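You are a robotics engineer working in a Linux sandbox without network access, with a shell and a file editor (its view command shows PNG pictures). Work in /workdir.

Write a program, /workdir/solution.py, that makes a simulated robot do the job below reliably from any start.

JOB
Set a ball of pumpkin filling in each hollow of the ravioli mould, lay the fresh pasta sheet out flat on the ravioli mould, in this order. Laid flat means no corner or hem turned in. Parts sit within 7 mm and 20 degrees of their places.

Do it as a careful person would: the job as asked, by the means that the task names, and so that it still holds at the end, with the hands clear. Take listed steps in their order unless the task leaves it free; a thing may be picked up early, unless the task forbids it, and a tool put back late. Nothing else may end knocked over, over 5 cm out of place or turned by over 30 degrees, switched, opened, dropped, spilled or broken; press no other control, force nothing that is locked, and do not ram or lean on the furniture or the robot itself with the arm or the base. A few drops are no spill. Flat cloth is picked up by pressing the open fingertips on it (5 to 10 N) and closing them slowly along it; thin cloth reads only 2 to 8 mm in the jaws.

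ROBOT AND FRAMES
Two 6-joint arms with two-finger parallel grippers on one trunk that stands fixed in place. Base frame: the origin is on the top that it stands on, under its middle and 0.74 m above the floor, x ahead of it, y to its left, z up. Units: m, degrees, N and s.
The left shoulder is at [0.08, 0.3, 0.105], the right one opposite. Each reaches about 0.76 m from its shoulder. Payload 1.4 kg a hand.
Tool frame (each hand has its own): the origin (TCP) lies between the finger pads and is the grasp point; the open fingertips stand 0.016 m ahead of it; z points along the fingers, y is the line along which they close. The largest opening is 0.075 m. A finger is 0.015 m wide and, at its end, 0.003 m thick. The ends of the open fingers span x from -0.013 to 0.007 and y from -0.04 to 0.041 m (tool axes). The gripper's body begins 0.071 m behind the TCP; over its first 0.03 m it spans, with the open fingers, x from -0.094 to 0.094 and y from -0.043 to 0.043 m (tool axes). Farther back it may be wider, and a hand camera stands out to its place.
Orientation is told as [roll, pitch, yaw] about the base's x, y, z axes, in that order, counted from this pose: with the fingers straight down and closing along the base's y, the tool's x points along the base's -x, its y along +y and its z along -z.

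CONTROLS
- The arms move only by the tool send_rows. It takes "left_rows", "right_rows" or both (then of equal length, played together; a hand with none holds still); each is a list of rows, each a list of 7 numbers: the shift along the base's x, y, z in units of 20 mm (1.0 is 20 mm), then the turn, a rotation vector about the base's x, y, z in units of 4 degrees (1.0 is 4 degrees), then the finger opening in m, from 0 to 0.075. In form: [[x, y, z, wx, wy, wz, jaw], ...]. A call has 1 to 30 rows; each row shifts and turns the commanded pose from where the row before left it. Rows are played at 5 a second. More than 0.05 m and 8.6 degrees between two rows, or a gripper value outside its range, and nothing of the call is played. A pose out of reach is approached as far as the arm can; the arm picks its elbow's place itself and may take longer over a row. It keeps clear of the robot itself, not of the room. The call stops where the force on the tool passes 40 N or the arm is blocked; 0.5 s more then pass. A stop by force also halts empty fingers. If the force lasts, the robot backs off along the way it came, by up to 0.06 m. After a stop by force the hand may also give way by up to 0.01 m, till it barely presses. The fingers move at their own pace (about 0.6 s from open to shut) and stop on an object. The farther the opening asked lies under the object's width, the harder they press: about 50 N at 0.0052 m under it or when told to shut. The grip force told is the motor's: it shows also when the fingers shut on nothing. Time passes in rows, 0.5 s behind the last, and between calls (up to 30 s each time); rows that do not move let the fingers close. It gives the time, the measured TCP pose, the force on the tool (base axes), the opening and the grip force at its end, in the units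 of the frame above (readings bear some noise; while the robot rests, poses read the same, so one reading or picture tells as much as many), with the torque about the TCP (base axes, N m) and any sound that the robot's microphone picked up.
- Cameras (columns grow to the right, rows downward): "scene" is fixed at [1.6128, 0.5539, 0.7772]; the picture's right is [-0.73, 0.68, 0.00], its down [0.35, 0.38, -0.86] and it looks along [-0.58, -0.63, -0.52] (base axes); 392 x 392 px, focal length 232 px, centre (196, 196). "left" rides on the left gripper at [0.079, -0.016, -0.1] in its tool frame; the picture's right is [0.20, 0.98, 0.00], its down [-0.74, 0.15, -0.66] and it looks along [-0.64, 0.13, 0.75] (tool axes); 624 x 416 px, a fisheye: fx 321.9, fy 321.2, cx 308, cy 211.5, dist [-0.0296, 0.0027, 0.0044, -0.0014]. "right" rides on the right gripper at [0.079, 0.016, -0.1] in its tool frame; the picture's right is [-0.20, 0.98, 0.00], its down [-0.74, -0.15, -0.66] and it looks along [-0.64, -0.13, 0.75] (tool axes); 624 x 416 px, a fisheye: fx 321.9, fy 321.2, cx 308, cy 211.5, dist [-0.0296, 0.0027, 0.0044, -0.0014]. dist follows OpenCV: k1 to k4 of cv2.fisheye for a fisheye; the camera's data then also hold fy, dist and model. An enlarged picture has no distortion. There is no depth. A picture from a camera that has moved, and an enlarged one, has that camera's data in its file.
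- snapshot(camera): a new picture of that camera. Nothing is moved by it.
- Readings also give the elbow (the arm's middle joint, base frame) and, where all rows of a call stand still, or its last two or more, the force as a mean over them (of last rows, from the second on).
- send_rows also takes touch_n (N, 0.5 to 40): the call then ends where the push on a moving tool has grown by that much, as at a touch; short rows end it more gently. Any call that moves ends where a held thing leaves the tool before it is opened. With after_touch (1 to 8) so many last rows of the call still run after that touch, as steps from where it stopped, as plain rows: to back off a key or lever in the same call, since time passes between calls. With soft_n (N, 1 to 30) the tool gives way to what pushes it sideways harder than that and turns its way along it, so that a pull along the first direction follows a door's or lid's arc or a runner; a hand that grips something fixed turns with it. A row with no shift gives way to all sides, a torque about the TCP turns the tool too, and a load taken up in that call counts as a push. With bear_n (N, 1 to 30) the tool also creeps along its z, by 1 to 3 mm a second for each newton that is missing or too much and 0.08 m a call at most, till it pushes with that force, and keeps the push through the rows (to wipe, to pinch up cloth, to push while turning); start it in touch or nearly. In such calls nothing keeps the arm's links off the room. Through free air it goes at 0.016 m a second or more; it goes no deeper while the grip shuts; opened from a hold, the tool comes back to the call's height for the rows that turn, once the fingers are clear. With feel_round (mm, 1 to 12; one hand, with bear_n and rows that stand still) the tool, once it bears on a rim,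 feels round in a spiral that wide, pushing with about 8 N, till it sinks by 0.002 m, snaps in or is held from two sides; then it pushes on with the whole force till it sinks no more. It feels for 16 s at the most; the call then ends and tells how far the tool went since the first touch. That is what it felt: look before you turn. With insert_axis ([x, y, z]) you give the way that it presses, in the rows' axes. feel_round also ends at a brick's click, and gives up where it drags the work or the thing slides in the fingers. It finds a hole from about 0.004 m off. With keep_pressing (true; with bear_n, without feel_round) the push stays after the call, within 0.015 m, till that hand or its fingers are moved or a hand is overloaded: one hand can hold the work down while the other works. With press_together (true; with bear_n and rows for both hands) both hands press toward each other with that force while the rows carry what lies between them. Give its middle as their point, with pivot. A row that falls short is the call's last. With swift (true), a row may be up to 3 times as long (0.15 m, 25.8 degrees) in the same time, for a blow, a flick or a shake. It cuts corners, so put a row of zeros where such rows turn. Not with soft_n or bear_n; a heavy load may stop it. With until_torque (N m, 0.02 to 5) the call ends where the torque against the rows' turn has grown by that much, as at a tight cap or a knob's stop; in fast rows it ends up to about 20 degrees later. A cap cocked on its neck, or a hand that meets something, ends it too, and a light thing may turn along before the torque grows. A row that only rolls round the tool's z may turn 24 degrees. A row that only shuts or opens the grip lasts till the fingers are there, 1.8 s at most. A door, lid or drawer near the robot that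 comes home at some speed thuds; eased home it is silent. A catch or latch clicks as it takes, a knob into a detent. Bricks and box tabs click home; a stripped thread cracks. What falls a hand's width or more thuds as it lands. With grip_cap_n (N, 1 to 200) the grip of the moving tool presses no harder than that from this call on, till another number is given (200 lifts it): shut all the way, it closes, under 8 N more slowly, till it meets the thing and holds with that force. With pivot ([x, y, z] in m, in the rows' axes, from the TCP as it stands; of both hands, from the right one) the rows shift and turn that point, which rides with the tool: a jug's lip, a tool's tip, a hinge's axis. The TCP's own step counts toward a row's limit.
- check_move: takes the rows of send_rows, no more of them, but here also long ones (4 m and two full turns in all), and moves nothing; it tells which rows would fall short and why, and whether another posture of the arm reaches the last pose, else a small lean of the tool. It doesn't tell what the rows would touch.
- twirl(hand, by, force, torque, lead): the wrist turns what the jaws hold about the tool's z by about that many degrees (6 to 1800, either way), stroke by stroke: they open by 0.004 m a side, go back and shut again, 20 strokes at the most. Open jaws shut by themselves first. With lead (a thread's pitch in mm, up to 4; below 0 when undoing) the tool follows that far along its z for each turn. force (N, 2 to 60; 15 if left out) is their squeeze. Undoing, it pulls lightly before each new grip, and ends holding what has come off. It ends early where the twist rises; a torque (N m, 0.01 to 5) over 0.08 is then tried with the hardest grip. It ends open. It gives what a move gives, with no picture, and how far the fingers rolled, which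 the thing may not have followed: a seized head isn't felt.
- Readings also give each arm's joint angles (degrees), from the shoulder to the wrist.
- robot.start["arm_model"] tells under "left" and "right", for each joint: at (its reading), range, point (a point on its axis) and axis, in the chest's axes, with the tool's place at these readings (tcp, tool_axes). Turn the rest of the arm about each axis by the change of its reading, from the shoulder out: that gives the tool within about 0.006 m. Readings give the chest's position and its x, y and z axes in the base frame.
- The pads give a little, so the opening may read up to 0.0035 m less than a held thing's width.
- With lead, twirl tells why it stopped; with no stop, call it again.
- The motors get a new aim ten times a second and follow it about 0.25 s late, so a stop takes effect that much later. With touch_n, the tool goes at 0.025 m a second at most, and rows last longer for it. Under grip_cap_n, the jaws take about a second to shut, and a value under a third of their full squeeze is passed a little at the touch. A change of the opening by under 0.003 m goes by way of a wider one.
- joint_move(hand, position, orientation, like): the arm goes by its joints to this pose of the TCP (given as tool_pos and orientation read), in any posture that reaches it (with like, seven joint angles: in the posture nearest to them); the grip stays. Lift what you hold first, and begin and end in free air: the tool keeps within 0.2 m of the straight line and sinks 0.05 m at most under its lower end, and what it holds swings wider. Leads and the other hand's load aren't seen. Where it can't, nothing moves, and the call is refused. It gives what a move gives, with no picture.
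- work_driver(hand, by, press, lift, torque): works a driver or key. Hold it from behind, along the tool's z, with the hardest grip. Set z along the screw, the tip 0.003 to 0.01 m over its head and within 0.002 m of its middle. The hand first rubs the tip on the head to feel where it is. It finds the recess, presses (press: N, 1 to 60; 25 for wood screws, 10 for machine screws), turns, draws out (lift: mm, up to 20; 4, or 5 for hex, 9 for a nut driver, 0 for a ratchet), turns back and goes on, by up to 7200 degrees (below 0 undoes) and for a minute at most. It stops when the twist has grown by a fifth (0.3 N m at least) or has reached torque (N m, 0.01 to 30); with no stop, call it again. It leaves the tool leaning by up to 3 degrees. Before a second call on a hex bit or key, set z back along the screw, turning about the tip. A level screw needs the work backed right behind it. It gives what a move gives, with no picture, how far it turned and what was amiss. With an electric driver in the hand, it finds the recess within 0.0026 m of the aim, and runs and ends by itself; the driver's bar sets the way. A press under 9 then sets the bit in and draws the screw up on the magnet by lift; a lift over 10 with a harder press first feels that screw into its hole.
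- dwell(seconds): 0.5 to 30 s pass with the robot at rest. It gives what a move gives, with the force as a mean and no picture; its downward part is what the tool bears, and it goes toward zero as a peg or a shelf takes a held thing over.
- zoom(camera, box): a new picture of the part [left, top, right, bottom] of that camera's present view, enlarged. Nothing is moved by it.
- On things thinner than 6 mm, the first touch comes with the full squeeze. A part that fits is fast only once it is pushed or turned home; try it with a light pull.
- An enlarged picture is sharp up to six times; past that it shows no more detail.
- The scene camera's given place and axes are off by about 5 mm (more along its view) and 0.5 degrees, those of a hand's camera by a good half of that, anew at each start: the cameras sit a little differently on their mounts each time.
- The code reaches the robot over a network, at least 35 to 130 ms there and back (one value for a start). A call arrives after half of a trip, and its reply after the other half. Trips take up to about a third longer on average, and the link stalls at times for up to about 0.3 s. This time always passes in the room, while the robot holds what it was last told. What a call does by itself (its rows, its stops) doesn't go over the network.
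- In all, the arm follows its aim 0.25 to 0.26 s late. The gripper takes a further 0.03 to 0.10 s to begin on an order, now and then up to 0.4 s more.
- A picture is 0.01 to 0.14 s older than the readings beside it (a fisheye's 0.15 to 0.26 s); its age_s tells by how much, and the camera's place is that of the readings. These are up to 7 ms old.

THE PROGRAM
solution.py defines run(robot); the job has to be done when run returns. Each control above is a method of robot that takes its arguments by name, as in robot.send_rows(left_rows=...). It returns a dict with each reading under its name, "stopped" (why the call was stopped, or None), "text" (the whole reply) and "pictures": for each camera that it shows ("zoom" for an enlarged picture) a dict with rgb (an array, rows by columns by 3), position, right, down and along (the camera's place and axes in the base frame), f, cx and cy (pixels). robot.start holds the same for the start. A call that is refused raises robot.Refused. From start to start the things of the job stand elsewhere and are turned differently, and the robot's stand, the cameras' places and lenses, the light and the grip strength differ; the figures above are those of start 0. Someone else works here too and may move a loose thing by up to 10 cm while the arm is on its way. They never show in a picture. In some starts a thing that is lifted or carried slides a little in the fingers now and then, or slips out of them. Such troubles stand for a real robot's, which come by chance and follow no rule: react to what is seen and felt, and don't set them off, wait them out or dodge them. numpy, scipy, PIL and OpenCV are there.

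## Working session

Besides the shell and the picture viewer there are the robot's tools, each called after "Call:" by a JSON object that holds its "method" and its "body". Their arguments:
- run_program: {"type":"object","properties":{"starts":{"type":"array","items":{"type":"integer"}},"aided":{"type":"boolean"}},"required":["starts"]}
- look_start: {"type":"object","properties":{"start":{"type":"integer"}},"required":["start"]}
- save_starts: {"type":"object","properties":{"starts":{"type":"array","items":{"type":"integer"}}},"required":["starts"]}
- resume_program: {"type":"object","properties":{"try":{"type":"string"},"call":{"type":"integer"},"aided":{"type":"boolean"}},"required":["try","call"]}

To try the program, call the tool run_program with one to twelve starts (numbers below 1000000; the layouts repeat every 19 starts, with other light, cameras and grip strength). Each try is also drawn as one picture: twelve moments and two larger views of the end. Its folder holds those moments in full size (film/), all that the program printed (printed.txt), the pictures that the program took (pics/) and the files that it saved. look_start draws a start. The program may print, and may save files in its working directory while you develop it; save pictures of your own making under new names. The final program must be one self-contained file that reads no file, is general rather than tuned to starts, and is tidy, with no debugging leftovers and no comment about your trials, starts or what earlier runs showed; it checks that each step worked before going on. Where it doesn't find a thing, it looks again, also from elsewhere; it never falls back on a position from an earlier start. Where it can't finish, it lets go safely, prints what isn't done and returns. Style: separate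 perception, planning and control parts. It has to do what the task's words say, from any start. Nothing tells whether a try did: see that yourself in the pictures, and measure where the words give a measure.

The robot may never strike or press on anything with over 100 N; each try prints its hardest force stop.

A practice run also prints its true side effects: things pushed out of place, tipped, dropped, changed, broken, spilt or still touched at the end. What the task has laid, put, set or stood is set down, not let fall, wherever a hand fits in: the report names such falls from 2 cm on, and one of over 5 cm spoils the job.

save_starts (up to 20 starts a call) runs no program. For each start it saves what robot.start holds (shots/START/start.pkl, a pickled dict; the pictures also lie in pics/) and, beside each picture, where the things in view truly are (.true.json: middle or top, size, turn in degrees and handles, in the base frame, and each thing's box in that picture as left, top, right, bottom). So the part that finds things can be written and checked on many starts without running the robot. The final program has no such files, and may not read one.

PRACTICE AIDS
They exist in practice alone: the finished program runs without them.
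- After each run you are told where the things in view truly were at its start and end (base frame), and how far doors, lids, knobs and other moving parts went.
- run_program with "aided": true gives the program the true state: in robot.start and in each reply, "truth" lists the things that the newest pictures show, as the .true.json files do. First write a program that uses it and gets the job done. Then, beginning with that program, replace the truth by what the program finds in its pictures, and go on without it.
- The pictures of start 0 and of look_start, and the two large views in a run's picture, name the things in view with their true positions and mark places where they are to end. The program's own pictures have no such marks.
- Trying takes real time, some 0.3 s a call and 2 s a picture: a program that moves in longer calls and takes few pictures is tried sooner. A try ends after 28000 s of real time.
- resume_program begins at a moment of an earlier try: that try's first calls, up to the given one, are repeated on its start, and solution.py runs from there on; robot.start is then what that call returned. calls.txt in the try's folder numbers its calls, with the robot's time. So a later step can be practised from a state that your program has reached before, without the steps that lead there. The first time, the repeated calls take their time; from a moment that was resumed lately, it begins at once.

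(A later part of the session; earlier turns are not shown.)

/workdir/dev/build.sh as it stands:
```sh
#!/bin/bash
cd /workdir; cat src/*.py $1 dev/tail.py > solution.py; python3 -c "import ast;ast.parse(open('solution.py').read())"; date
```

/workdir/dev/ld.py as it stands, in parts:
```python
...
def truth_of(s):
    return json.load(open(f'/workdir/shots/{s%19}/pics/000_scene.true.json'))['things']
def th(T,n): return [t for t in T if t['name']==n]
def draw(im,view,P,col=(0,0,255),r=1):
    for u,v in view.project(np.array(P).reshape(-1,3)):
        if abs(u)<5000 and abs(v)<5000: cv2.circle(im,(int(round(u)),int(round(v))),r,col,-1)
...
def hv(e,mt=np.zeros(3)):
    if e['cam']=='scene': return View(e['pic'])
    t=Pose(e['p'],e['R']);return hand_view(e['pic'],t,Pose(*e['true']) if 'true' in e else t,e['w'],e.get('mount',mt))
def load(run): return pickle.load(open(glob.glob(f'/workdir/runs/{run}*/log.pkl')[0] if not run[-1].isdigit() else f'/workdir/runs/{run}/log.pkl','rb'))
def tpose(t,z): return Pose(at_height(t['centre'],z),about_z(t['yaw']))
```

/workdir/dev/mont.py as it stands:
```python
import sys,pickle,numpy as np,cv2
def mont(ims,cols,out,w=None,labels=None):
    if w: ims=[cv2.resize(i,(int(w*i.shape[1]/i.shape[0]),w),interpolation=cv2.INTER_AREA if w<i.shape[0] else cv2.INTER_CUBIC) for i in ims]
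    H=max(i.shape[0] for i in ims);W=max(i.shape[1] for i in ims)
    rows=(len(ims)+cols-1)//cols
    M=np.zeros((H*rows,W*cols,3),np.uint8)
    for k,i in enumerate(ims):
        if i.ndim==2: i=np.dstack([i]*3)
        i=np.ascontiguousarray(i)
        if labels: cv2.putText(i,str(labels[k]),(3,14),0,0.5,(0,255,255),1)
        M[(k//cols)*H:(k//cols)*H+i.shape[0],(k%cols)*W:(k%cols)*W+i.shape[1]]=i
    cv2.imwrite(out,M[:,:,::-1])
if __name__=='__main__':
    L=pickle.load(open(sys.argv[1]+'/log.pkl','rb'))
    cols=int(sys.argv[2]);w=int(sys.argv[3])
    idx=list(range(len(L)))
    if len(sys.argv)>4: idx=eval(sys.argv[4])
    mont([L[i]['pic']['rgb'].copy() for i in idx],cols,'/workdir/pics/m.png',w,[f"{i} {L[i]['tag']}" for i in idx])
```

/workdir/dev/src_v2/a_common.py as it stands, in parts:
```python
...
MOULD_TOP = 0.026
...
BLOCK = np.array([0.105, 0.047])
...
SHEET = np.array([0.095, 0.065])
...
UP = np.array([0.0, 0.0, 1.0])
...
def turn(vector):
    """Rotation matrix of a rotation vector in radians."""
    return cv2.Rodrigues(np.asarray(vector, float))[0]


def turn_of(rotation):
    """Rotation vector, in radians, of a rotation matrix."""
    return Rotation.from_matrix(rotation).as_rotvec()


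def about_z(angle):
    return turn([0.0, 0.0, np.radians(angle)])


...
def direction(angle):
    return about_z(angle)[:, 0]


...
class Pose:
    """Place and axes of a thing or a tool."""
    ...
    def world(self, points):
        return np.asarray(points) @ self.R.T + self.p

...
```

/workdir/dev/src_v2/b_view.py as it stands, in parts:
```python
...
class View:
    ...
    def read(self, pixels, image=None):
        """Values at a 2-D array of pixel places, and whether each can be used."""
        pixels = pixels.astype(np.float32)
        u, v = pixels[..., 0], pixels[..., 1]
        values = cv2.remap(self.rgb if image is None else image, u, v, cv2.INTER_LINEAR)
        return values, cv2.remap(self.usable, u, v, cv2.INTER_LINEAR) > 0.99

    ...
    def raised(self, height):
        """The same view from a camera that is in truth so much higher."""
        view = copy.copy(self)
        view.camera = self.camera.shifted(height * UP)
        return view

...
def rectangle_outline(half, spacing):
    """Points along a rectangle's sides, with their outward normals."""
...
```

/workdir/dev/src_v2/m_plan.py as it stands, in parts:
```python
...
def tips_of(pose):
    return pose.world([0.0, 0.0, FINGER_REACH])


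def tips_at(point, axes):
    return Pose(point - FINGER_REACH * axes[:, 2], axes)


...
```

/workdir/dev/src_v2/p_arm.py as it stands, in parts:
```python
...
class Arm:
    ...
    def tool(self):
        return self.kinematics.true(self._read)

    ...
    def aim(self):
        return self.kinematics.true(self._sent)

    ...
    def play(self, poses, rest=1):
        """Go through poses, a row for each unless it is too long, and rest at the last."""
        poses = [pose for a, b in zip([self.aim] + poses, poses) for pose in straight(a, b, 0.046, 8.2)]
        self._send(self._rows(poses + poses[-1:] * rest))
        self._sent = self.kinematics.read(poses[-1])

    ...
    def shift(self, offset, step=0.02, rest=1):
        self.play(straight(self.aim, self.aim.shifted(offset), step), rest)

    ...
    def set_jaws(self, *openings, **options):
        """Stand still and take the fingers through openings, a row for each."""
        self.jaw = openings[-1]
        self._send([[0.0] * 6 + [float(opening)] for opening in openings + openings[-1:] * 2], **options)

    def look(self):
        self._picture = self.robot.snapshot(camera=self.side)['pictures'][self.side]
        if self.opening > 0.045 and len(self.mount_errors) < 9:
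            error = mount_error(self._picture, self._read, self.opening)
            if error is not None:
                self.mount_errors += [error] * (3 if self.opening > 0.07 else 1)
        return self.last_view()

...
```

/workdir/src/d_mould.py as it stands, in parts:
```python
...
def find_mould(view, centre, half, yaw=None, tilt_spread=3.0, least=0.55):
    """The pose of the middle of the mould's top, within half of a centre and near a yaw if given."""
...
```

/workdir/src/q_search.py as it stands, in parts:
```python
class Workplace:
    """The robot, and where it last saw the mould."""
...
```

Call:
{"method": "run_program", "body": {"starts": [0,1,2,3,5,6], "aided": true}}

```text
start 0: the program ran to its end; ended at 249 s after 214 calls; force stops 0; side effects: none; picture: runs/021_start0/film.png
truly, at the start (base frame, m): ravioli mould middle [0.407, 0.087, 0.013], turned 40.0 degrees; fresh pasta sheet middle [0.596, 0.286, 0.023], its own corners [[0.577, 0.172, 0.026], [0.704, 0.307, 0.001], [0.618, 0.396, 0.03], [0.488, 0.267, 0.026]], 99% lying open; ravioli mould top [0.407, 0.087, 0.026], turned 40.0 degrees; pasta board middle [0.566, 0.305, 0.014], turned 81.0 degrees; white platter middle [0.169, -0.124, 0.006], turned 46.0 degrees
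truly, at the end (base frame, m): ravioli mould middle [0.407, 0.087, 0.013], turned 40.0 degrees; fresh pasta sheet middle [0.407, 0.087, 0.033], its own corners [[0.38, -0.024, 0.027], [0.519, 0.104, 0.027], [0.428, 0.195, 0.026], [0.302, 0.068, 0.027]], 96% lying open; ravioli mould top [0.407, 0.087, 0.026], turned 40.0 degrees; white platter middle [0.169, -0.124, 0.006], turned 46.0 degrees

start 1: the program ran to its end; ended at 306 s after 283 calls; force stops 0; side effects: none; picture: runs/021_start1/film.png
truly, at the start (base frame, m): ravioli mould middle [0.206, 0.22, 0.013], turned -95.0 degrees; pumpkin filling ball middle [0.104, 0.591, 0.018], turned -90.0 degrees; pumpkin filling ball middle [0.102, 0.52, 0.018], turned -137.0 degrees; pumpkin filling ball middle [0.092, 0.455, 0.018], turned 102.0 degrees; pumpkin filling ball middle [0.178, 0.579, 0.018], turned 169.0 degrees; pumpkin filling ball middle [0.175, 0.516, 0.018], turned 48.0 degrees; pumpkin filling ball middle [0.165, 0.45, 0.018], turned -98.0 degrees; fresh pasta sheet middle [0.131, -0.076, 0.016], its own corners [[0.069, 0.018, 0.001], [0.07, -0.172, 0.001], [0.191, -0.166, 0.029], [0.191, 0.018, 0.032]], 95% lying open; ravioli mould top [0.206, 0.22, 0.026], turned -95.0 degrees; pasta board middle [0.187, -0.112, 0.014], turned -109.0 degrees; white platter middle [0.136, 0.518, 0.006], turned -95.0 degrees
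truly, at the end (base frame, m): ravioli mould middle [0.206, 0.22, 0.013], turned -95.0 degrees; pumpkin filling ball middle [0.243, 0.28, 0.021], turned -27.0 degrees; fresh pasta sheet middle [0.206, 0.216, 0.032], its own corners [[0.151, 0.315, 0.027], [0.136, 0.128, 0.026], [0.264, 0.123, 0.027], [0.271, 0.298, 0.032]], 96% lying open; ravioli mould top [0.206, 0.22, 0.026], turned -95.0 degrees; white platter middle [0.136, 0.518, 0.006], turned -95.0 degrees; pasta board middle [0.187, -0.112, 0.014], turned -109.0 degrees

start 2: the program ran to its end; ended at 1515 s after 831 calls; force stops 0; side effects: none; picture: runs/021_start2/film.png
truly, at the start (base frame, m): ravioli mould middle [0.4, 0.122, 0.013], turned 49.0 degrees; pumpkin filling ball middle [0.254, -0.11, 0.018], turned -117.0 degrees; fresh pasta sheet middle [0.597, 0.287, 0.024], its own corners [[0.573, 0.178, 0.001], [0.707, 0.312, 0.01], [0.617, 0.396, 0.029], [0.487, 0.265, 0.029]], 99% lying open; ravioli mould top [0.4, 0.122, 0.026], turned 49.0 degrees; pasta board middle [0.587, 0.313, 0.014], turned 37.0 degrees; white platter middle [0.18, -0.131, 0.006], turned 45.0 degrees
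truly, at the end (base frame, m): ravioli mould middle [0.4, 0.122, 0.013], turned 49.0 degrees; pumpkin filling ball middle [0.109, -0.151, 0.018], turned -51.0 degrees; fresh pasta sheet middle [0.597, 0.287, 0.024], its own corners [[0.573, 0.178, 0.001], [0.707, 0.312, 0.01], [0.617, 0.396, 0.029], [0.487, 0.265, 0.029]], 99% lying open; ravioli mould top [0.4, 0.122, 0.026], turned 49.0 degrees; white platter middle [0.18, -0.131, 0.006], turned 45.0 degrees
Not done: 1 of the hollows have no ball

start 3: the program ran to its end; ended at 267 s after 230 calls; force stops 0; side effects: none; picture: runs/021_start3/film.png
truly, at the start (base frame, m): ravioli mould middle [0.387, 0.072, 0.013], turned 50.0 degrees; pumpkin filling ball middle [0.254, -0.11, 0.018], turned -117.0 degrees; fresh pasta sheet middle [0.597, 0.286, 0.024], its own corners [[0.575, 0.178, 0.001], [0.711, 0.307, 0.023], [0.617, 0.395, 0.029], [0.49, 0.266, 0.015]], 99% lying open; ravioli mould top [0.387, 0.072, 0.026], turned 50.0 degrees; pasta board middle [0.615, 0.325, 0.014], turned 30.0 degrees; white platter middle [0.18, -0.131, 0.006], turned 45.0 degrees
truly, at the end (base frame, m): ravioli mould middle [0.387, 0.073, 0.013], turned 50.0 degrees; fresh pasta sheet middle [0.389, 0.076, 0.032], its own corners [[0.381, -0.037, 0.027], [0.496, 0.111, 0.026], [0.391, 0.186, 0.026], [0.288, 0.041, 0.037]], 98% lying open; ravioli mould top [0.387, 0.073, 0.026], turned 50.0 degrees; white platter middle [0.18, -0.131, 0.006], turned 45.0 degrees

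start 5: the program ran to its end; ended at 441 s after 361 calls; force stops 0; side effects: none; picture: runs/021_start5/film.png
truly, at the start (base frame, m): ravioli mould middle [0.404, 0.093, 0.013], turned 61.0 degrees; pumpkin filling ball middle [0.151, -0.201, 0.018], turned 47.0 degrees; pumpkin filling ball middle [0.201, -0.15, 0.018], turned 0.0 degrees; pumpkin filling ball middle [0.252, -0.109, 0.018], turned -121.0 degrees; pumpkin filling ball middle [0.105, -0.142, 0.018], turned -54.0 degrees; pumpkin filling ball middle [0.15, -0.098, 0.018], turned -175.0 degrees; pumpkin filling ball middle [0.201, -0.056, 0.018], turned 39.0 degrees; fresh pasta sheet middle [0.598, 0.286, 0.026], its own corners [[0.577, 0.172, 0.026], [0.704, 0.308, 0.001], [0.618, 0.396, 0.029], [0.497, 0.264, 0.001]], 99% lying open; ravioli mould top [0.404, 0.093, 0.026], turned 61.0 degrees; pasta board middle [0.595, 0.302, 0.014], turned 75.0 degrees; white platter middle [0.177, -0.126, 0.006], turned 42.0 degrees
truly, at the end (base frame, m): ravioli mould middle [0.404, 0.094, 0.013], turned 61.0 degrees; pumpkin filling ball middle [0.458, 0.134, 0.021], turned 104.0 degrees; pumpkin filling ball middle [0.401, 0.024, 0.021], turned 31.0 degrees; pumpkin filling ball middle [0.435, 0.077, 0.021], turned -87.0 degrees; pumpkin filling ball middle [0.408, 0.162, 0.021], turned 9.0 degrees; pumpkin filling ball middle [0.348, 0.054, 0.021], turned -140.0 degrees; pumpkin filling ball middle [0.376, 0.109, 0.021], turned 78.0 degrees; fresh pasta sheet middle [0.638, 0.279, 0.02], its own corners [[0.58, 0.181, 0.026], [0.746, 0.258, 0.001], [0.693, 0.375, 0.009], [0.532, 0.297, 0.028]], 98% lying open; ravioli mould top [0.404, 0.094, 0.026], turned 61.0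 degrees; white platter middle [0.177, -0.126, 0.006], turned 42.0 degrees
Not done: no hand can draw the sheet onto the mould

start 6: the program ran to its end; ended at 444 s after 351 calls; force stops 0; side effects: none; picture: runs/021_start6/film.png
truly, at the start (base frame, m): ravioli mould middle [0.396, 0.1, 0.013], turned 42.0 degrees; pumpkin filling ball middle [0.195, -0.056, 0.018], turned 49.0 degrees; fresh pasta sheet middle [0.598, 0.287, 0.024], its own corners [[0.578, 0.18, 0.001], [0.703, 0.309, 0.001], [0.617, 0.396, 0.029], [0.494, 0.266, 0.001]], 98% lying open; ravioli mould top [0.396, 0.1, 0.026], turned 42.0 degrees; pasta board middle [0.615, 0.334, 0.014], turned 76.0 degrees; white platter middle [0.183, -0.129, 0.006], turned 52.0 degrees
truly, at the end (base frame, m): ravioli mould middle [0.396, 0.1, 0.013], turned 42.0 degrees; pumpkin filling ball middle [0.464, 0.118, 0.021], turned 111.0 degrees; pumpkin filling ball middle [0.417, 0.076, 0.021], turned 48.0 degrees; pumpkin filling ball middle [0.421, 0.163, 0.021], turned -68.0 degrees; pumpkin filling ball middle [0.373, 0.035, 0.021], turned -2.0 degrees; pumpkin filling ball middle [0.376, 0.123, 0.021], turned -116.0 degrees; pumpkin filling ball middle [0.329, 0.081, 0.021], turned 79.0 degrees; fresh pasta sheet middle [0.647, 0.326, 0.023], its own corners [[0.601, 0.22, 0.029], [0.756, 0.32, 0.001], [0.693, 0.427, 0.026], [0.542, 0.335, 0.024]], 97% lying open; ravioli mould top [0.396, 0.1, 0.026], turned 42.0 degrees; white platter middle [0.183, -0.129, 0.006], turned 52.0 degrees
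Not done: no hand can draw the sheet onto the mould
```

```bash
cd /workdir; for s in 0 1 3 5 6; do echo == $s; cut -c1-190 runs/021_start$s/dbg.txt; done; echo == 2; cut -c1-200 runs/021_start2/dbg.txt | head -24; wc -l runs/021_start2/dbg.txt
```

```text
== 0
[7 8s] survey left [404.9  86.9  26. ] 40.3
[138 142s] put 4 err [-0.5 -0.3  0.2]
[143 147s] survey left [406.1  85.5  25.3] 40.3
[143 147s] inspect [1 1 1 1 1 1] [1 1 1 1 0 1] 1,0,z21,t0 -0,-0,z21,t0 -1,1,z21,t0 2,-1,z21,t0 -1,-1,z21,t0 0,-0,z21,t0
[158 172s] sheet [597.9 287.8] -136.3 footing 4 TRUE [596,286,23] -134.2 h
[167 185s] slide [10.8 10.8] True [-1.3 -2.2  3.5]
[172 194s] sheet [606.4 299.1] -141.6 footing 11 TRUE [605,297,21] -139.0 h
[174 194s] hold left 1 -16 [8, 0, 0, 0, 0, 0]
[180 203s] lane [405.7  83.9  26.5] -139.5 skew -0.6 [-2.   0.  -0.6]
[183 205s] survey left [406.8  86.1  25.1] -139.7
[186 209s]    hem [0.2 2.1 0. ] -0.4 0.97
[194 216s]    hem [0.1 0.7 0. ] -0.0 0.96
[194 216s] touch -2.0 [80.7 -1.5 11.4] 0.7
[196 223s] pinched 3.0
[198 227s] entry TRUE [-161,2,62] [[-105,54,113],[-216,63,-1],[-205,-67,3],[-117,-49,117]] 0.47 3.0
[203 235s] tail [34.2 -1.5 28. ] TRUE [-24,-1,12] [[65,59,21],[-116,61,-8],[-107,-68,-3],[63,-50,29]] 0.89 3.0
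[204 237s] end [60.2  0.4 12. ]
[210 243s] laid TRUE [0,0,7] [[92,68,1],[-97,59,1],[-86,-69,0],[93,-53,1]] 0.96 
== 1
[7 9s] survey left [204.9 216.1  26. ] 85.0
[174 162s] survey left [205.5 217.2  26.3] 85.1
[174 162s] inspect [1 1 1 1 1 1] [1 1 0 1 1 1] -1,0,z21,t0 -1,-1,z21,t0 -1,1,z21,t0 -1,-1,z21,t0 -1,1,z21,t0 0,1,z21,t0
[192 192s] sheet [123.1 -90.5] 91.8 footing -60 TRUE [131,-76,16] 90.2 hem
[201 204s] slide [ 36.6 -34.1] True [-0.   0.7  6.8]
[207 213s] sheet [ 156.5 -113.5] 79.8 footing -6 TRUE [169,-101,25] 78.7 he
[213 221s] slide [  4. -28.] True [-0.6 -0.2 11. ]
[218 227s] sheet [ 156.6 -140.9] 82.4 footing 11 TRUE [168,-128,27] 82.0 he
[224 227s] hold left -1 4 [0, 4, 0, 0, 0, 0]
[230 239s] lane [204.4 221.6  25. ] 84.2 skew 0.8 [-6.4 -0.2  1.5]
[233 241s] survey left [205.8 217.9  26. ] 85.1
[236 246s] sheet [ 157.6 -141.8] 82.8 footing 11 TRUE [168,-128,27] 82.0 he
[242 246s] hold left -1 4 [0, 4, 0, 0, 0, 0]
[248 258s] lane [204.2 221.4  25.1] 84.3 skew 0.8 [-5.9 -0.1  1.4]
[251 261s] survey left [205.6 217.7  26.1] 85.0
[254 265s]    hem [ 2.1 -2.2  0. ] -0.3 1.0
[263 274s]    hem [-0.4  2.4  0. ] -0.4 1.0
[263 274s] touch -3.4 [79.1 -0.2 12.8] 0.9
[265 278s] pinched 3.0
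[267 284s] entry TRUE [-147,-3,62] [[-109,53,112],[-181,51,-25],[-142,-72,-22],[-124,-54,130]] 0.2 3.0
[272 292s] tail [29.6 -0.1 29.3] TRUE [-25,-2,13] [[64,53,14],[-116,58,-8],[-107,-71,-2],[53,-55,36]] 0.86 3.0
[273 294s] end [56.5  0.7 11.6]
[279 300s] laid TRUE [-4,0,6] [[90,63,1],[-98,62,0],[-92,-66,1],[83,-58,6]] 0.96 -1,0,z21,t0 -1,-1,z21,t0 -1,1,z21,t0 -1,-1,z21,t0 -1,1,z21,t0 0,1,z21,t0
== 3
[7 8s] survey left [385.9  69.6  26. ] 49.6
[7 8s] inspect [0 0 0 0 0 0] [0 1 1 1 1 1] 
[57 55s] put 3 err [-0.1 -0.2  0.5]
[156 160s] survey left [386.9  69.8  23.3] 49.6
[160 165s] sheet [598.9 289.4] -135.1 footing -36 TRUE [597,286,24] -135.5 h
[169 178s] slide [30. 40.] True [-0.7 -0.2  4. ]
[174 188s] sheet [635.8 323.5] -132.0 footing 0 TRUE [637,322,26] -132.2 h
[184 202s] slide [ 0. 20.] True [-1.4 -0.6  1.1]
[189 211s] sheet [640.5 337.6] -141.4 footing 20 TRUE [640,336,28] -140.5 h
[191 211s] hold left 1 -24 [0, 0, 0, 0, 0, 0]
[197 220s] lane [386.7  68.5  26.7] -130.0 skew -0.5 [-1.6 -0.  -1.2]
[200 223s] survey left [387.   69.5  25.9] -130.5
[203 227s]    hem [-0.3  2.3  0. ] -0.5 0.88
[210 234s]    hem [ 0.2 -1.8  0. ] 0.6 0.85
[210 234s] touch -4.6 [79.2 -1.1 14. ] -0.5
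[212 239s] pinched 3.0
[214 245s] entry TRUE [-156,1,57] [[-112,56,109],[-199,56,-25],[-165,-69,-26],[-112,-38,129]] 0.33 3.0
[219 253s] tail [31.9 -2.4 29.9] TRUE [-26,-1,10] [[64,54,10],[-118,59,-12],[-109,-71,-4],[63,-47,28]] 0.92 3.0
[220 254s] end [60.2 -1.6 12.2]
[226 260s] laid TRUE [-4,0,6] [[88,66,1],[-99,59,0],[-89,-70,0],[88,-55,11]] 0.98 1,-2,z21,t0
== 5
[7 8s] survey left [407.2  95.9  26. ] 59.1
[7 8s] inspect [0 0 0 0 0 0] [0 1 1 1 1 1] 
[58 59s] put 1 err [-0.8  1.4 -0.6]
[62 62s] put 1 err [-0.4  0.3 -0.3]
[121 122s] put 2 err [-3.3  1.5  0.9]
[126 126s] put 2 err [-2.6  1.  -1.3]
[133 133s] take failed left [ 204.9 -137.9   25.6] pitch -12 49.9
[159 157s]    held ball not seen
[185 185s]    held ball not seen
[188 187s] put 4 err [-0.4 -0.3  0.9]
[193 192s] survey left [404.5  98.4  28.4] 59.1
[193 192s] inspect [1 1 1 1 1 1] [1 1 0 1 1 1] -1,3,z21,t0 -1,-0,z21,t0 0,-4,z21,t0 -1,-2,z21,t0 -0,-1,z21,t0 -0,1,z21,t0
[197 198s] sheet [596.2 287.4] -138.2 footing -7 TRUE [598,286,26] -132.8 h
[210 215s] slide [32. 12.] True [ 2.1  0.9 -3.9]
[215 225s] sheet [617.5 299.6] -152.2 footing -10 TRUE [618,300,24] -147.4 h
[224 238s] slide [28. -4.] True [-0.4  1.2  2.4]
[229 248s] sheet [619.1 303.6] -151.8 footing -11 TRUE [618,300,24] -147.4 h
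[241 265s] slide [28. -4.] True [-0.3  0.7 -2.4]
[246 275s] sheet [623.8 271.5] 128.9 footing -5 TRUE [634,300,22] -137.2 h
[257 293s] slide [ 20. -12.] True [-0.3  0.9 -2.2]
[262 299s] sheet [646.9 278.9] -151.5 footing 22 TRUE [647,286,18] -145.5 h
[264 299s] hold left 1 -32 [0, 0, 0, 0, 0, 0]
[270 309s] lane [407.9  99.2  23.7] -119.3 skew -1.7 [ 4.  -0.1 -0.5]
[273 312s] survey left [404.4  98.5  26. ] -121.0
[276 316s]    hem [-7.5  0.4  0. ] 0.2 0.96
[284 324s]    hem [-1. -5.  0.] 0.2 0.93
[284 324s] touch -1.3 [80.3  3.7 10.7] -0.1
[286 331s] pinched 0.0
[291 337s] sheet [638.7 274.7] -151.1 footing 7 TRUE [635,275,20] -146.2 h
[303 355s] slide [8. 8.] True [ 0.2  0.7 -4.6]
[308 364s] sheet [646.3 280.2] -155.2 footing 13 TRUE [643,280,19] -150.3 h
[310 364s] hold left 1 -32 [0, 0, 0, 0, 0, 0]
[316 373s] lane [407.7  99.1  21.9] -119.3 skew -1.8 [ 3.7 -0.1 -0.8]
[319 377s] survey left [404.2  98.3  25.9] -121.0
[322 381s]    hem [-2.1  2.5  0. ] -0.6 0.97
[331 389s]    hem [ 0.9 -1.1  0. ] -0.4 0.99
[331 389s] touch -1.0 [79.6  1.9 10.5] 0.4
[333 395s] pinched 1.6
[338 402s] sheet [633.5 273.9] -153.1 footing 8 TRUE [628,274,22] -148.8 h
[350 420s] slide [12.  8.] True [ 1.2  0.3 -5.1]
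[355 430s] sheet [663.2 269.8] -158.3 footing None TRUE [638,279,20] -154.6 h
== 6
[15 15s] survey left [399.4 102.6  26. ] 40.0
[15 15s] inspect [0 0 0 0 0 0] [1 1 0 1 0 1] 
[132 136s] put 2 err [0.3 0.4 0.3]
[162 168s] put 4 err [ 8.3 -3.1  0.9]
[167 172s] put 4 err [-6.1  0.6 -0.3]
[170 175s] put 4 err [-0.8  0.5  0.3]
[175 180s] survey left [398.6 102.9  26.5] 39.7
[175 180s] inspect [1 1 1 1 1 1] [1 1 1 1 0 1] 1,-1,z21,t0 -0,-1,z21,t0 -1,-1,z21,t0 1,-2,z21,t0 1,-1,z21,t0 -1,-0,z21,t0
[179 185s] sheet [597.5 288.1] -138.6 footing -42 TRUE [598,287,24] -133.8 h
[192 203s] slide [38.2 32.3] True [ 0.9  0.8 -5.2]
[197 214s] sheet [625.9 321.5] -147.9 footing -16 TRUE [626,323,24] -142.7 h
[208 230s] slide [32. -8.] True [-1.5 -0.  -1.7]
[213 240s] sheet [625.8 324.5] -147.3 footing -15 TRUE [626,323,24] -142.7 h
[226 258s] slide [32. -4.] True [-0.1 -0.7 -5. ]
[231 268s] sheet [643.7 325.2] -134.9 footing 6 TRUE [643,325,24] -131.1 h
[243 285s] slide [ 0. 12.] True [-1.2 -0.6 -4. ]
[248 295s] sheet [645.8 331.3] -138.3 footing 15 TRUE [645,334,24] -134.1 h
[250 295s] hold left 1 -28 [0, 0, 0, 0, 0, 0]
[256 305s] lane [400.8 102.2  23. ] -137.9 skew -1.6 [ 1.8 -0.1 -0.8]
[259 308s] survey left [400.  104.4  25.9] -139.9
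[262 312s]    hem [-0.8  3.6  0. ] -0.6 0.97
[271 321s]    hem [-0.5 -2.3  0. ] -0.3 0.92
[271 321s] touch -0.3 [80.6  0.7  9.7] 0.3
[273 326s] pinched 0.0
[278 332s] sheet [639.1 324.9] -137.4 footing 8 TRUE [638,325,24] -133.4 h
[292 352s] slide [8. 8.] True [ 2.5  0.2 -5. ]
[297 361s] sheet [648.8 329.2] -141.6 footing 13 TRUE [647,332,23] -137.5 h
[299 361s] hold left 1 -32 [0, 0, 0, 0, 0, 0]
[305 370s] lane [401.2 101.9  22.8] -138.2 skew -1.2 [ 3.3 -0.  -0.8]
[308 374s] survey left [399.5 103.7  26. ] -140.0
[311 378s]    hem [-1.3  2.5  0. ] -0.5 0.98
[320 387s]    hem [-0.4 -2.8  0. ] -0.3 0.93
[320 387s] touch -0.0 [80.6 -0.1  9.4] 0.6
[322 397s] pinched 2.0
[327 404s] sheet [639.1 315.2] -143.2 footing 4 TRUE [634,317,25] -139.1 h
[340 422s] slide [20.  8.] True [ 0.3  0.8 -4.4]
[345 432s] sheet [679.4 317.4] -151.0 footing None TRUE [647,326,23] -147.9 h
== 2
[7 8s] survey left [399.8 121.   26. ] 50.4
[89 90s] ! ["left hand out of reach, approached as far as the arm can: row 1 (row 1: the arm would meet the robot's body; short by 0.006 m and 0.0 degrees)"] [0.0965, -0.1601, 0.0554]
[89 90s] interrupted out of reach
[127 123s] ! ["left hand out of reach, approached as far as the arm can: row 1 (row 1: the arm would meet the robot's body; short by 0.005 m and 0.0 degrees)"] [0.0978, -0.1608, 0.0551]
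[127 123s] interrupted out of reach
[153 160s] survey right [398.1 129.1  26. ] 50.5
[153 160s] inspect [1 1 1 1 0 1] [1 1 1 1 1 1] -0,-1,z21,t0 0,-2,z21,t0 -0,0,z21,t0 0,-1,z21,t0 -1,0,z21,t0
[176 193s] ! ["left hand out of reach, approached as far as the arm can: row 2 (row 2: the arm would meet the robot's body; short by 0.004 m and 0.0 degrees)"] [0.0983, -0.1602, 0.0475]
[176 193s] interrupted out of reach
[194 229s] ! ["left hand out of reach, approached as far as the arm can: row 2 (row 2: the arm would meet the robot's body; short by 0.004 m and 0.0 degrees)"] [0.0986, -0.1614, 0.0479]
[194 229s] interrupted out of reach
[212 265s] ! ["left hand out of reach, approached as far as the arm can: row 2 (row 2: the arm would meet the robot's body; short by 0.004 m and 0.0 degrees)"] [0.0976, -0.1603, 0.0476]
[212 265s] interrupted out of reach
[230 301s] ! ["left hand out of reach, approached as far as the arm can: row 2 (row 2: the arm would meet the robot's body; short by 0.006 m and 0.0 degrees)"] [0.0976, -0.1609, 0.0484]
[230 301s] interrupted out of reach
[248 338s] ! ["left hand out of reach, approached as far as the arm can: row 2 (row 2: the arm would meet the robot's body; short by 0.005 m and 0.0 degrees)"] [0.0964, -0.161, 0.05]
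[248 338s] interrupted out of reach
[266 374s] ! ["left hand out of reach, approached as far as the arm can: row 2 (row 2: the arm would meet the robot's body; short by 0.006 m and 0.0 degrees)"] [0.0971, -0.1612, 0.0497]
[266 374s] interrupted out of reach
[284 410s] ! ["left hand out of reach, approached as far as the arm can: row 2 (row 2: the arm would meet the robot's body; short by 0.005 m and 0.0 degrees)"] [0.0964, -0.1609, 0.0497]
[284 410s] interrupted out of reach
[302 446s] ! ["left hand out of reach, approached as far as the arm can: row 2 (row 2: the arm would meet the robot's body; short by 0.004 m and 0.0 degrees)"] [0.0971, -0.1592, 0.0464]
[302 446s] interrupted out of reach
[320 482s] ! ["left hand out of reach, approached as far as the arm can: row 2 (row 2: the arm would meet the robot's body; short by 0.006 m and 0.0 degrees)"] [0.0982, -0.1603, 0.0488]
81 runs/021_start2/dbg.txt
```

```bash
cd /workdir; grep -n "bear_n\|touch_n" dev/*.py dev/src_v1/* | cut -c1-220; python3 - <<'E'
exec(open('/workdir/dev/ld.py').read())
ims=[];labs=[]
for r in ('021_start6','021_start5','021_start3'):
    L=load(r)
    for i,e in enumerate(L):
        x=e.get('extra')
        if x and x[0]=='touch':
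            v=hv(e).raised(x[3]);im=e['pic']['rgb'].copy();s=Pose(*x[1]);b=Pose(*x[2])
            draw(im,v,s.world(rectangle_outline(SHEET,0.008)[0])*[1,1,0]+[0,0,0.029]);draw(im,v,b.world(rectangle_outline(BLOCK,0.008)[0]),(0,255,0))
            ims.append(im[60:330,110:520]);labs.append(f'{r} {i}')
mont(ims,3,'pics/m.png',350,labs)
E
```

```text
dev/e2.py:14:        h.line(g-0.015*Z,step=0.004,touch_n=4);h.show('touch')
dev/e2.py:17:        h.play([(h.cp,h.cR)]*(n+6),jaws=[JAW]*3+list(np.linspace(JAW,0,n))+[0]*3,bear_n=7);h.show('pinch')
dev/e3.py:23:            h.line(t+e,step=0.005,hold=2,touch_n=6);h.show('down');pic,T=snap(robot,h,'down')
dev/lib0.py:67:        if 'bear_n' in kw: s.cp=s.p.copy()
```

View /workdir/pics/m.png

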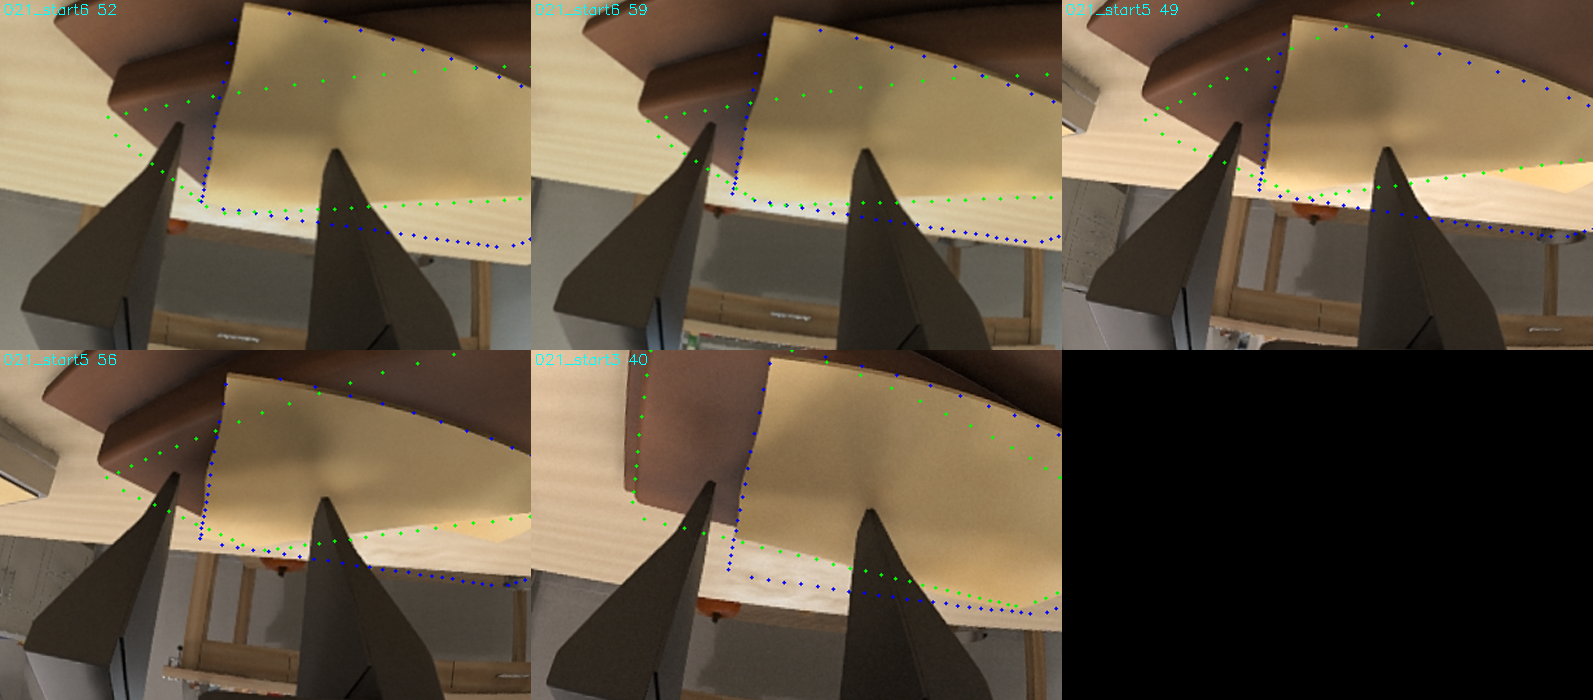

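```bash
cd /workdir; sed -n 268,274p runs/021_start6/calls.txt | cut -c1-250; cat > dev/xp.py <<'E'
def experiment(robot):
    place=Workplace(robot);arm=place.arms[0];arm.jaw=0.05
    p0=arm.tool
    def show(t): print(t,round(arm.opening*1000,1),(arm.tool.p-p0.p)*1000,np.degrees(turn_of(arm.tool.R@p0.R.T))@p0.R,arm.force)
    if DEEP: arm.shift(-DEEP*UP);show('deeper')
    arm.look()
    for w in (0.04,0.03,0.02,0.01,0.0):
        arm.set_jaws(w+0.005,w,grip_cap_n=200);show(w);arm.look()
    arm.shift(0.018*UP,0.006);show('up');arm.look()
DEEP=0
E
dev/build.sh dev/xp.py
```

```text
268 319.1 s send_rows
269 320.1 s send_rows
270 321.1 s send_rows
271 321.2 s snapshot
272 325.1 s send_rows
273 326.5 s send_rows
274 327.7 s send_rows
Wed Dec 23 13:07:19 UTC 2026
```

Call:
{"method": "resume_program", "body": {"try": "021_start6", "call": 271}}

```text
start 6: the program ran to its end; ended at 337 s after 14 calls; force stops 0; side effects: rv sheet is still touched; picture: runs/022_start6/film.png
truly, at the start (base frame, m): ravioli mould middle [0.396, 0.1, 0.013], turned 42.0 degrees; pumpkin filling ball middle [0.195, -0.056, 0.018], turned 49.0 degrees; fresh pasta sheet middle [0.598, 0.287, 0.024], its own corners [[0.578, 0.18, 0.001], [0.703, 0.309, 0.001], [0.617, 0.396, 0.029], [0.494, 0.266, 0.001]], 98% lying open; ravioli mould top [0.396, 0.1, 0.026], turned 42.0 degrees; pasta board middle [0.615, 0.334, 0.014], turned 76.0 degrees; white platter middle [0.183, -0.129, 0.006], turned 52.0 degrees
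truly, at the end (base frame, m): ravioli mould middle [0.396, 0.1, 0.013], turned 42.0 degrees; pumpkin filling ball middle [0.464, 0.118, 0.021], turned 111.0 degrees; pumpkin filling ball middle [0.417, 0.076, 0.021], turned 48.0 degrees; pumpkin filling ball middle [0.421, 0.163, 0.021], turned -68.0 degrees; pumpkin filling ball middle [0.373, 0.035, 0.021], turned -2.0 degrees; pumpkin filling ball middle [0.376, 0.123, 0.021], turned -116.0 degrees; pumpkin filling ball middle [0.329, 0.081, 0.021], turned 79.0 degrees; fresh pasta sheet middle [0.634, 0.318, 0.029], its own corners [[0.605, 0.21, 0.035], [0.739, 0.333, 0.001], [0.657, 0.424, 0.029], [0.535, 0.306, 0.033]], 91% lying open; ravioli mould top [0.396, 0.1, 0.026], turned 42.0 degrees; pasta board middle [0.615, 0.334, 0.014], turned 76.0 degrees; white platter middle [0.183, -0.129, 0.006], turned 52.0 degrees
0.04 40.2 [ 3.1  0.6 -0.3] [-0.5 -0.1  0.1] [-4.  -0.3  1.1]
0.03 30.0 [ 3.5  0.4 -0.3] [-0.5 -0.3  0.2] [2.4 1.  4.5]
0.02 19.5 [ 4.6  0.7 -0.2] [-0.7 -0.5  0.4] [-4.  -1.2  0.7]
0.01 9.7 [ 5.1  0.5 -0.4] [-0.9 -0.7  0.5] [-1.5  0.   3.5]
0.0 2.0 [ 5.1  0.6 -0.3] [-0.7 -0.5  0.3] [ 1.2 -0.6  3. ]
up 2.0 [ 2.9  0.2 14.3] [-0.2  0.   0.1] [-0.8  0.6 -0.8]
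```

```bash
cd /workdir; cat > dev/crop.py <<'E'
exec(open('/workdir/dev/ld.py').read())
ims=[];labs=[]
for r in sys.argv[1:]:
    L=load(r)
    for i,e in enumerate(L):
        if e['cam']!='scene': ims.append(e['pic']['rgb'][70:290,190:450].copy());labs.append(f'{r} {i}')
mont(ims,7 if len(ims)>8 else 4,'pics/m.png',200 if len(ims)>8 else 320,labs)
E
python3 dev/crop.py 022_start6
```

```text
(no output)
```

View /workdir/pics/m.png

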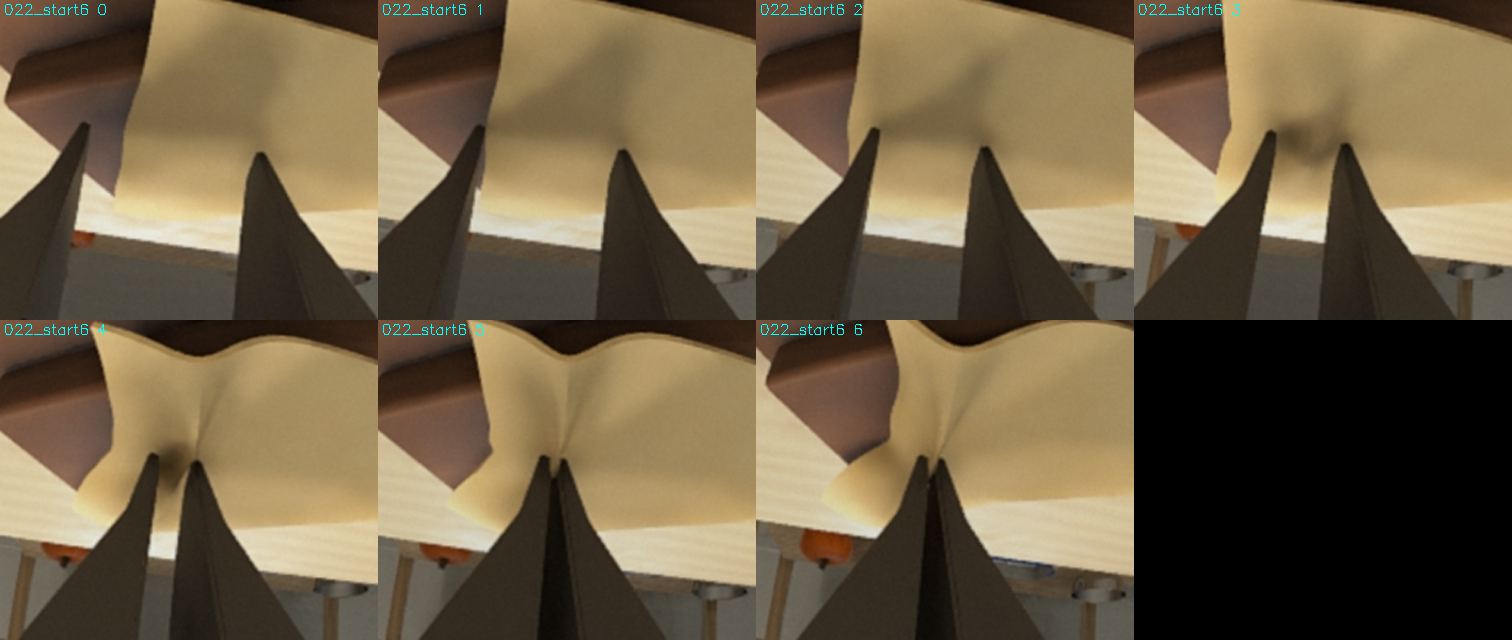

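```bash
cd /workdir; sed -i 's/^DEEP=0/DEEP=0.004/' dev/xp.py; dev/build.sh dev/xp.py
```

```text
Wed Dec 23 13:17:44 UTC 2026
```

Call:
{"method": "resume_program", "body": {"try": "021_start6", "call": 271}}

```text
start 6: the program ran to its end; ended at 343 s after 15 calls; force stops 0; side effects: rv sheet is still touched; picture: runs/023_start6/film.png
truly, at the start (base frame, m): ravioli mould middle [0.396, 0.1, 0.013], turned 42.0 degrees; pumpkin filling ball middle [0.195, -0.056, 0.018], turned 49.0 degrees; fresh pasta sheet middle [0.598, 0.287, 0.024], its own corners [[0.578, 0.18, 0.001], [0.703, 0.309, 0.001], [0.617, 0.396, 0.029], [0.494, 0.266, 0.001]], 98% lying open; ravioli mould top [0.396, 0.1, 0.026], turned 42.0 degrees; pasta board middle [0.615, 0.334, 0.014], turned 76.0 degrees; white platter middle [0.183, -0.129, 0.006], turned 52.0 degrees
truly, at the end (base frame, m): ravioli mould middle [0.396, 0.1, 0.013], turned 42.0 degrees; pumpkin filling ball middle [0.464, 0.118, 0.021], turned 111.0 degrees; pumpkin filling ball middle [0.417, 0.076, 0.021], turned 48.0 degrees; pumpkin filling ball middle [0.421, 0.163, 0.021], turned -68.0 degrees; pumpkin filling ball middle [0.373, 0.035, 0.021], turned -2.0 degrees; pumpkin filling ball middle [0.376, 0.123, 0.021], turned -116.0 degrees; pumpkin filling ball middle [0.329, 0.081, 0.021], turned 79.0 degrees; fresh pasta sheet middle [0.634, 0.318, 0.028], its own corners [[0.603, 0.213, 0.031], [0.74, 0.335, 0.001], [0.656, 0.425, 0.029], [0.536, 0.294, 0.032]], 90% lying open; ravioli mould top [0.396, 0.1, 0.026], turned 42.0 degrees; pasta board middle [0.615, 0.334, 0.014], turned 76.0 degrees; white platter middle [0.183, -0.129, 0.006], turned 52.0 degrees
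deeper 50.3 [ 0.5  0.4 -0.7] [0. 0. 0.] [-4.5 -1.2  5.7]
0.04 40.2 [ 3.7  1.4 -1.1] [-0.7 -0.3  0.2] [-4.2 -0.5  4.7]
0.03 29.3 [ 5.7  1.2 -1.2] [-0.9 -0.4  0.5] [-2.3  0.4  4.6]
0.02 19.9 [ 6.5  0.8 -1.1] [-0.9 -0.6  0.5] [-4.4  0.7  4.1]
0.01 10.1 [ 7.5  0.4 -1.2] [-1.  -0.9  0.5] [-2.8 -0.1  4.6]
0.0 5.9 [ 7.8  0.1 -1.2] [-1.  -1.2  0.6] [2.1 0.2 6.7]
up 3.1 [ 3.3 -1.  12.1] [-0.2 -0.4  0.4] [-4.1 -0.4 -0.6]
```

```bash
cd /workdir; python3 - <<'E'
s=open('dev/xp.py').read()
s=s.replace("    arm.look()\n    for w","    arm.play([tips_at(tips_of(arm.aim),turn(np.radians(ROCK)*direction(-138+90))@arm.aim.R)],rest=2);show('rock')\n    arm.look()\n    for w").replace('DEEP=0.004','DEEP=0.002;ROCK=3')
open('dev/xp2.py','w').write(s)
E
dev/build.sh dev/xp2.py
```

```text
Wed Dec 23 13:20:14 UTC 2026
```

Call:
{"method": "resume_program", "body": {"try": "021_start6", "call": 271}}

```text
start 6: the program ran to its end; ended at 340 s after 16 calls; force stops 0; side effects: rv sheet is still touched; picture: runs/024_start6/film.png
truly, at the start (base frame, m): ravioli mould middle [0.396, 0.1, 0.013], turned 42.0 degrees; pumpkin filling ball middle [0.195, -0.056, 0.018], turned 49.0 degrees; fresh pasta sheet middle [0.598, 0.287, 0.024], its own corners [[0.578, 0.18, 0.001], [0.703, 0.309, 0.001], [0.617, 0.396, 0.029], [0.494, 0.266, 0.001]], 98% lying open; ravioli mould top [0.396, 0.1, 0.026], turned 42.0 degrees; pasta board middle [0.615, 0.334, 0.014], turned 76.0 degrees; white platter middle [0.183, -0.129, 0.006], turned 52.0 degrees
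truly, at the end (base frame, m): ravioli mould middle [0.396, 0.1, 0.013], turned 42.0 degrees; pumpkin filling ball middle [0.464, 0.118, 0.021], turned 111.0 degrees; pumpkin filling ball middle [0.417, 0.076, 0.021], turned 48.0 degrees; pumpkin filling ball middle [0.421, 0.163, 0.021], turned -68.0 degrees; pumpkin filling ball middle [0.373, 0.035, 0.021], turned -2.0 degrees; pumpkin filling ball middle [0.376, 0.123, 0.021], turned -116.0 degrees; pumpkin filling ball middle [0.329, 0.081, 0.021], turned 79.0 degrees; fresh pasta sheet middle [0.633, 0.319, 0.029], its own corners [[0.606, 0.214, 0.036], [0.739, 0.337, 0.001], [0.654, 0.426, 0.029], [0.536, 0.298, 0.043]], 89% lying open; ravioli mould top [0.396, 0.1, 0.026], turned 42.0 degrees; pasta board middle [0.615, 0.334, 0.014], turned 76.0 degrees; white platter middle [0.183, -0.129, 0.006], turned 52.0 degrees
deeper 50.3 [ 0.5  0.5 -0.2] [ 0.   0.1 -0. ] [-5.1 -1.3  3. ]
rock 50.3 [ 0.1 -0.9 -1.6] [-2.3 -0.2  1.2] [1.7 1.2 6.9]
0.04 40.6 [ 2.6 -0.9 -1.5] [-2.8 -0.2  1.4] [-3.   0.   2.6]
0.03 29.6 [ 4.3  0.  -1.4] [-3.3 -0.4  1.6] [-3.1 -0.1  2.3]
0.02 19.9 [ 5.2 -0.1 -1.5] [-3.5 -0.6  1.7] [-2.5  0.6  2.6]
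0.01 9.4 [ 7.2  0.4 -1.3] [-3.9 -0.7  1.9] [-1.5  0.3  2.8]
0.0 3.1 [ 6.5 -0.2 -0.9] [-3.8 -0.5  1.9] [ 0.1 -0.2  2.8]
up 3.1 [ 1.9  0.2 11. ] [-2.9  0.3  1.4] [-1.4 -0.8 -1.4]
```

```bash
cd /workdir; python3 dev/crop.py 023_start6 024_start6
```

```text
(no output)
```

View /workdir/pics/m.png

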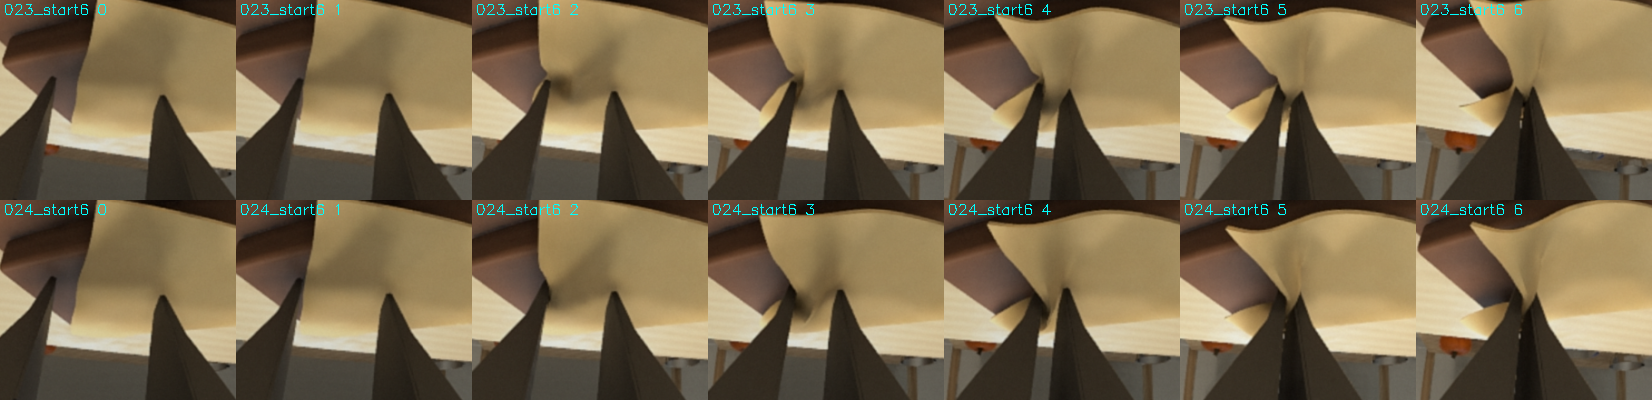

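```bash
cd /workdir; python3 - <<'E'
exec(open('/workdir/dev/ld.py').read())
for r in ('020_start9','021_start0','021_start1','021_start3','021_start5','021_start6'):
    L=load(r);T0=truth_of(int(r.split('start')[1]));m=tpose(th(T0,'ravioli mould')[0],MOULD_TOP)
    for i,e in enumerate(L):
        x=e.get('extra')
        if x and x[0]=='reference':
            ref=Pose(*x[1]);out=[]
            for j in (i-2,i-1,i):
                f=find_mould(hv(L[j]),ref.p,0.028,ref.yaw)
                if f is None: out.append(None);continue
                n=about_z(ref.yaw).T@f.R[:,2]
                out.append((np.degrees(n[:2]),round((f.p[2]-MOULD_TOP)*1000,1)))
            print(r,i,out)
E
```

```text
020_start9 15 [(array([0.7, 0.1]), np.float64(3.7)), (array([-0.6,  0. ]), np.float64(2.2)), (array([ 0.2, -0.1]), np.float64(1.8))]
021_start0 43 [(array([ 0.6, -0.3]), np.float64(-0.6)), (array([ 0.1, -0.2]), np.float64(0.7)), (array([0., 0.]), np.float64(-0.9))]
021_start1 50 [(array([0.2, 0.2]), np.float64(0.2)), (array([-0.4, -0.4]), np.float64(-1.2)), (array([-0.1,  0. ]), np.float64(0.0))]
021_start3 38 [(array([ 0.7, -0.2]), np.float64(-1.2)), (array([ 0.1, -0.5]), np.float64(0.8)), (array([ 0.1, -0. ]), np.float64(-0.1))]
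021_start5 47 [(array([ 1.2, -0.3]), np.float64(-4.1)), (array([ 0.8, -0.4]), np.float64(-1.4)), (array([-0.,  0.]), np.float64(-0.0))]
021_start5 54 [(array([ 1.2, -0.3]), np.float64(-6.3)), (array([ 0.8, -0.4]), np.float64(-3.2)), (array([-0.1,  0.1]), np.float64(-0.1))]
021_start6 50 [(array([ 0.9, -0.2]), np.float64(-4.7)), (array([ 0.5, -0.5]), np.float64(-2.4)), (array([0.5, 0.2]), np.float64(-0.1))]
021_start6 57 [(array([ 0.9, -0.4]), np.float64(-5.0)), (array([ 0.6, -0.6]), np.float64(-2.5)), (array([0.2, 0. ]), np.float64(0.0))]
```

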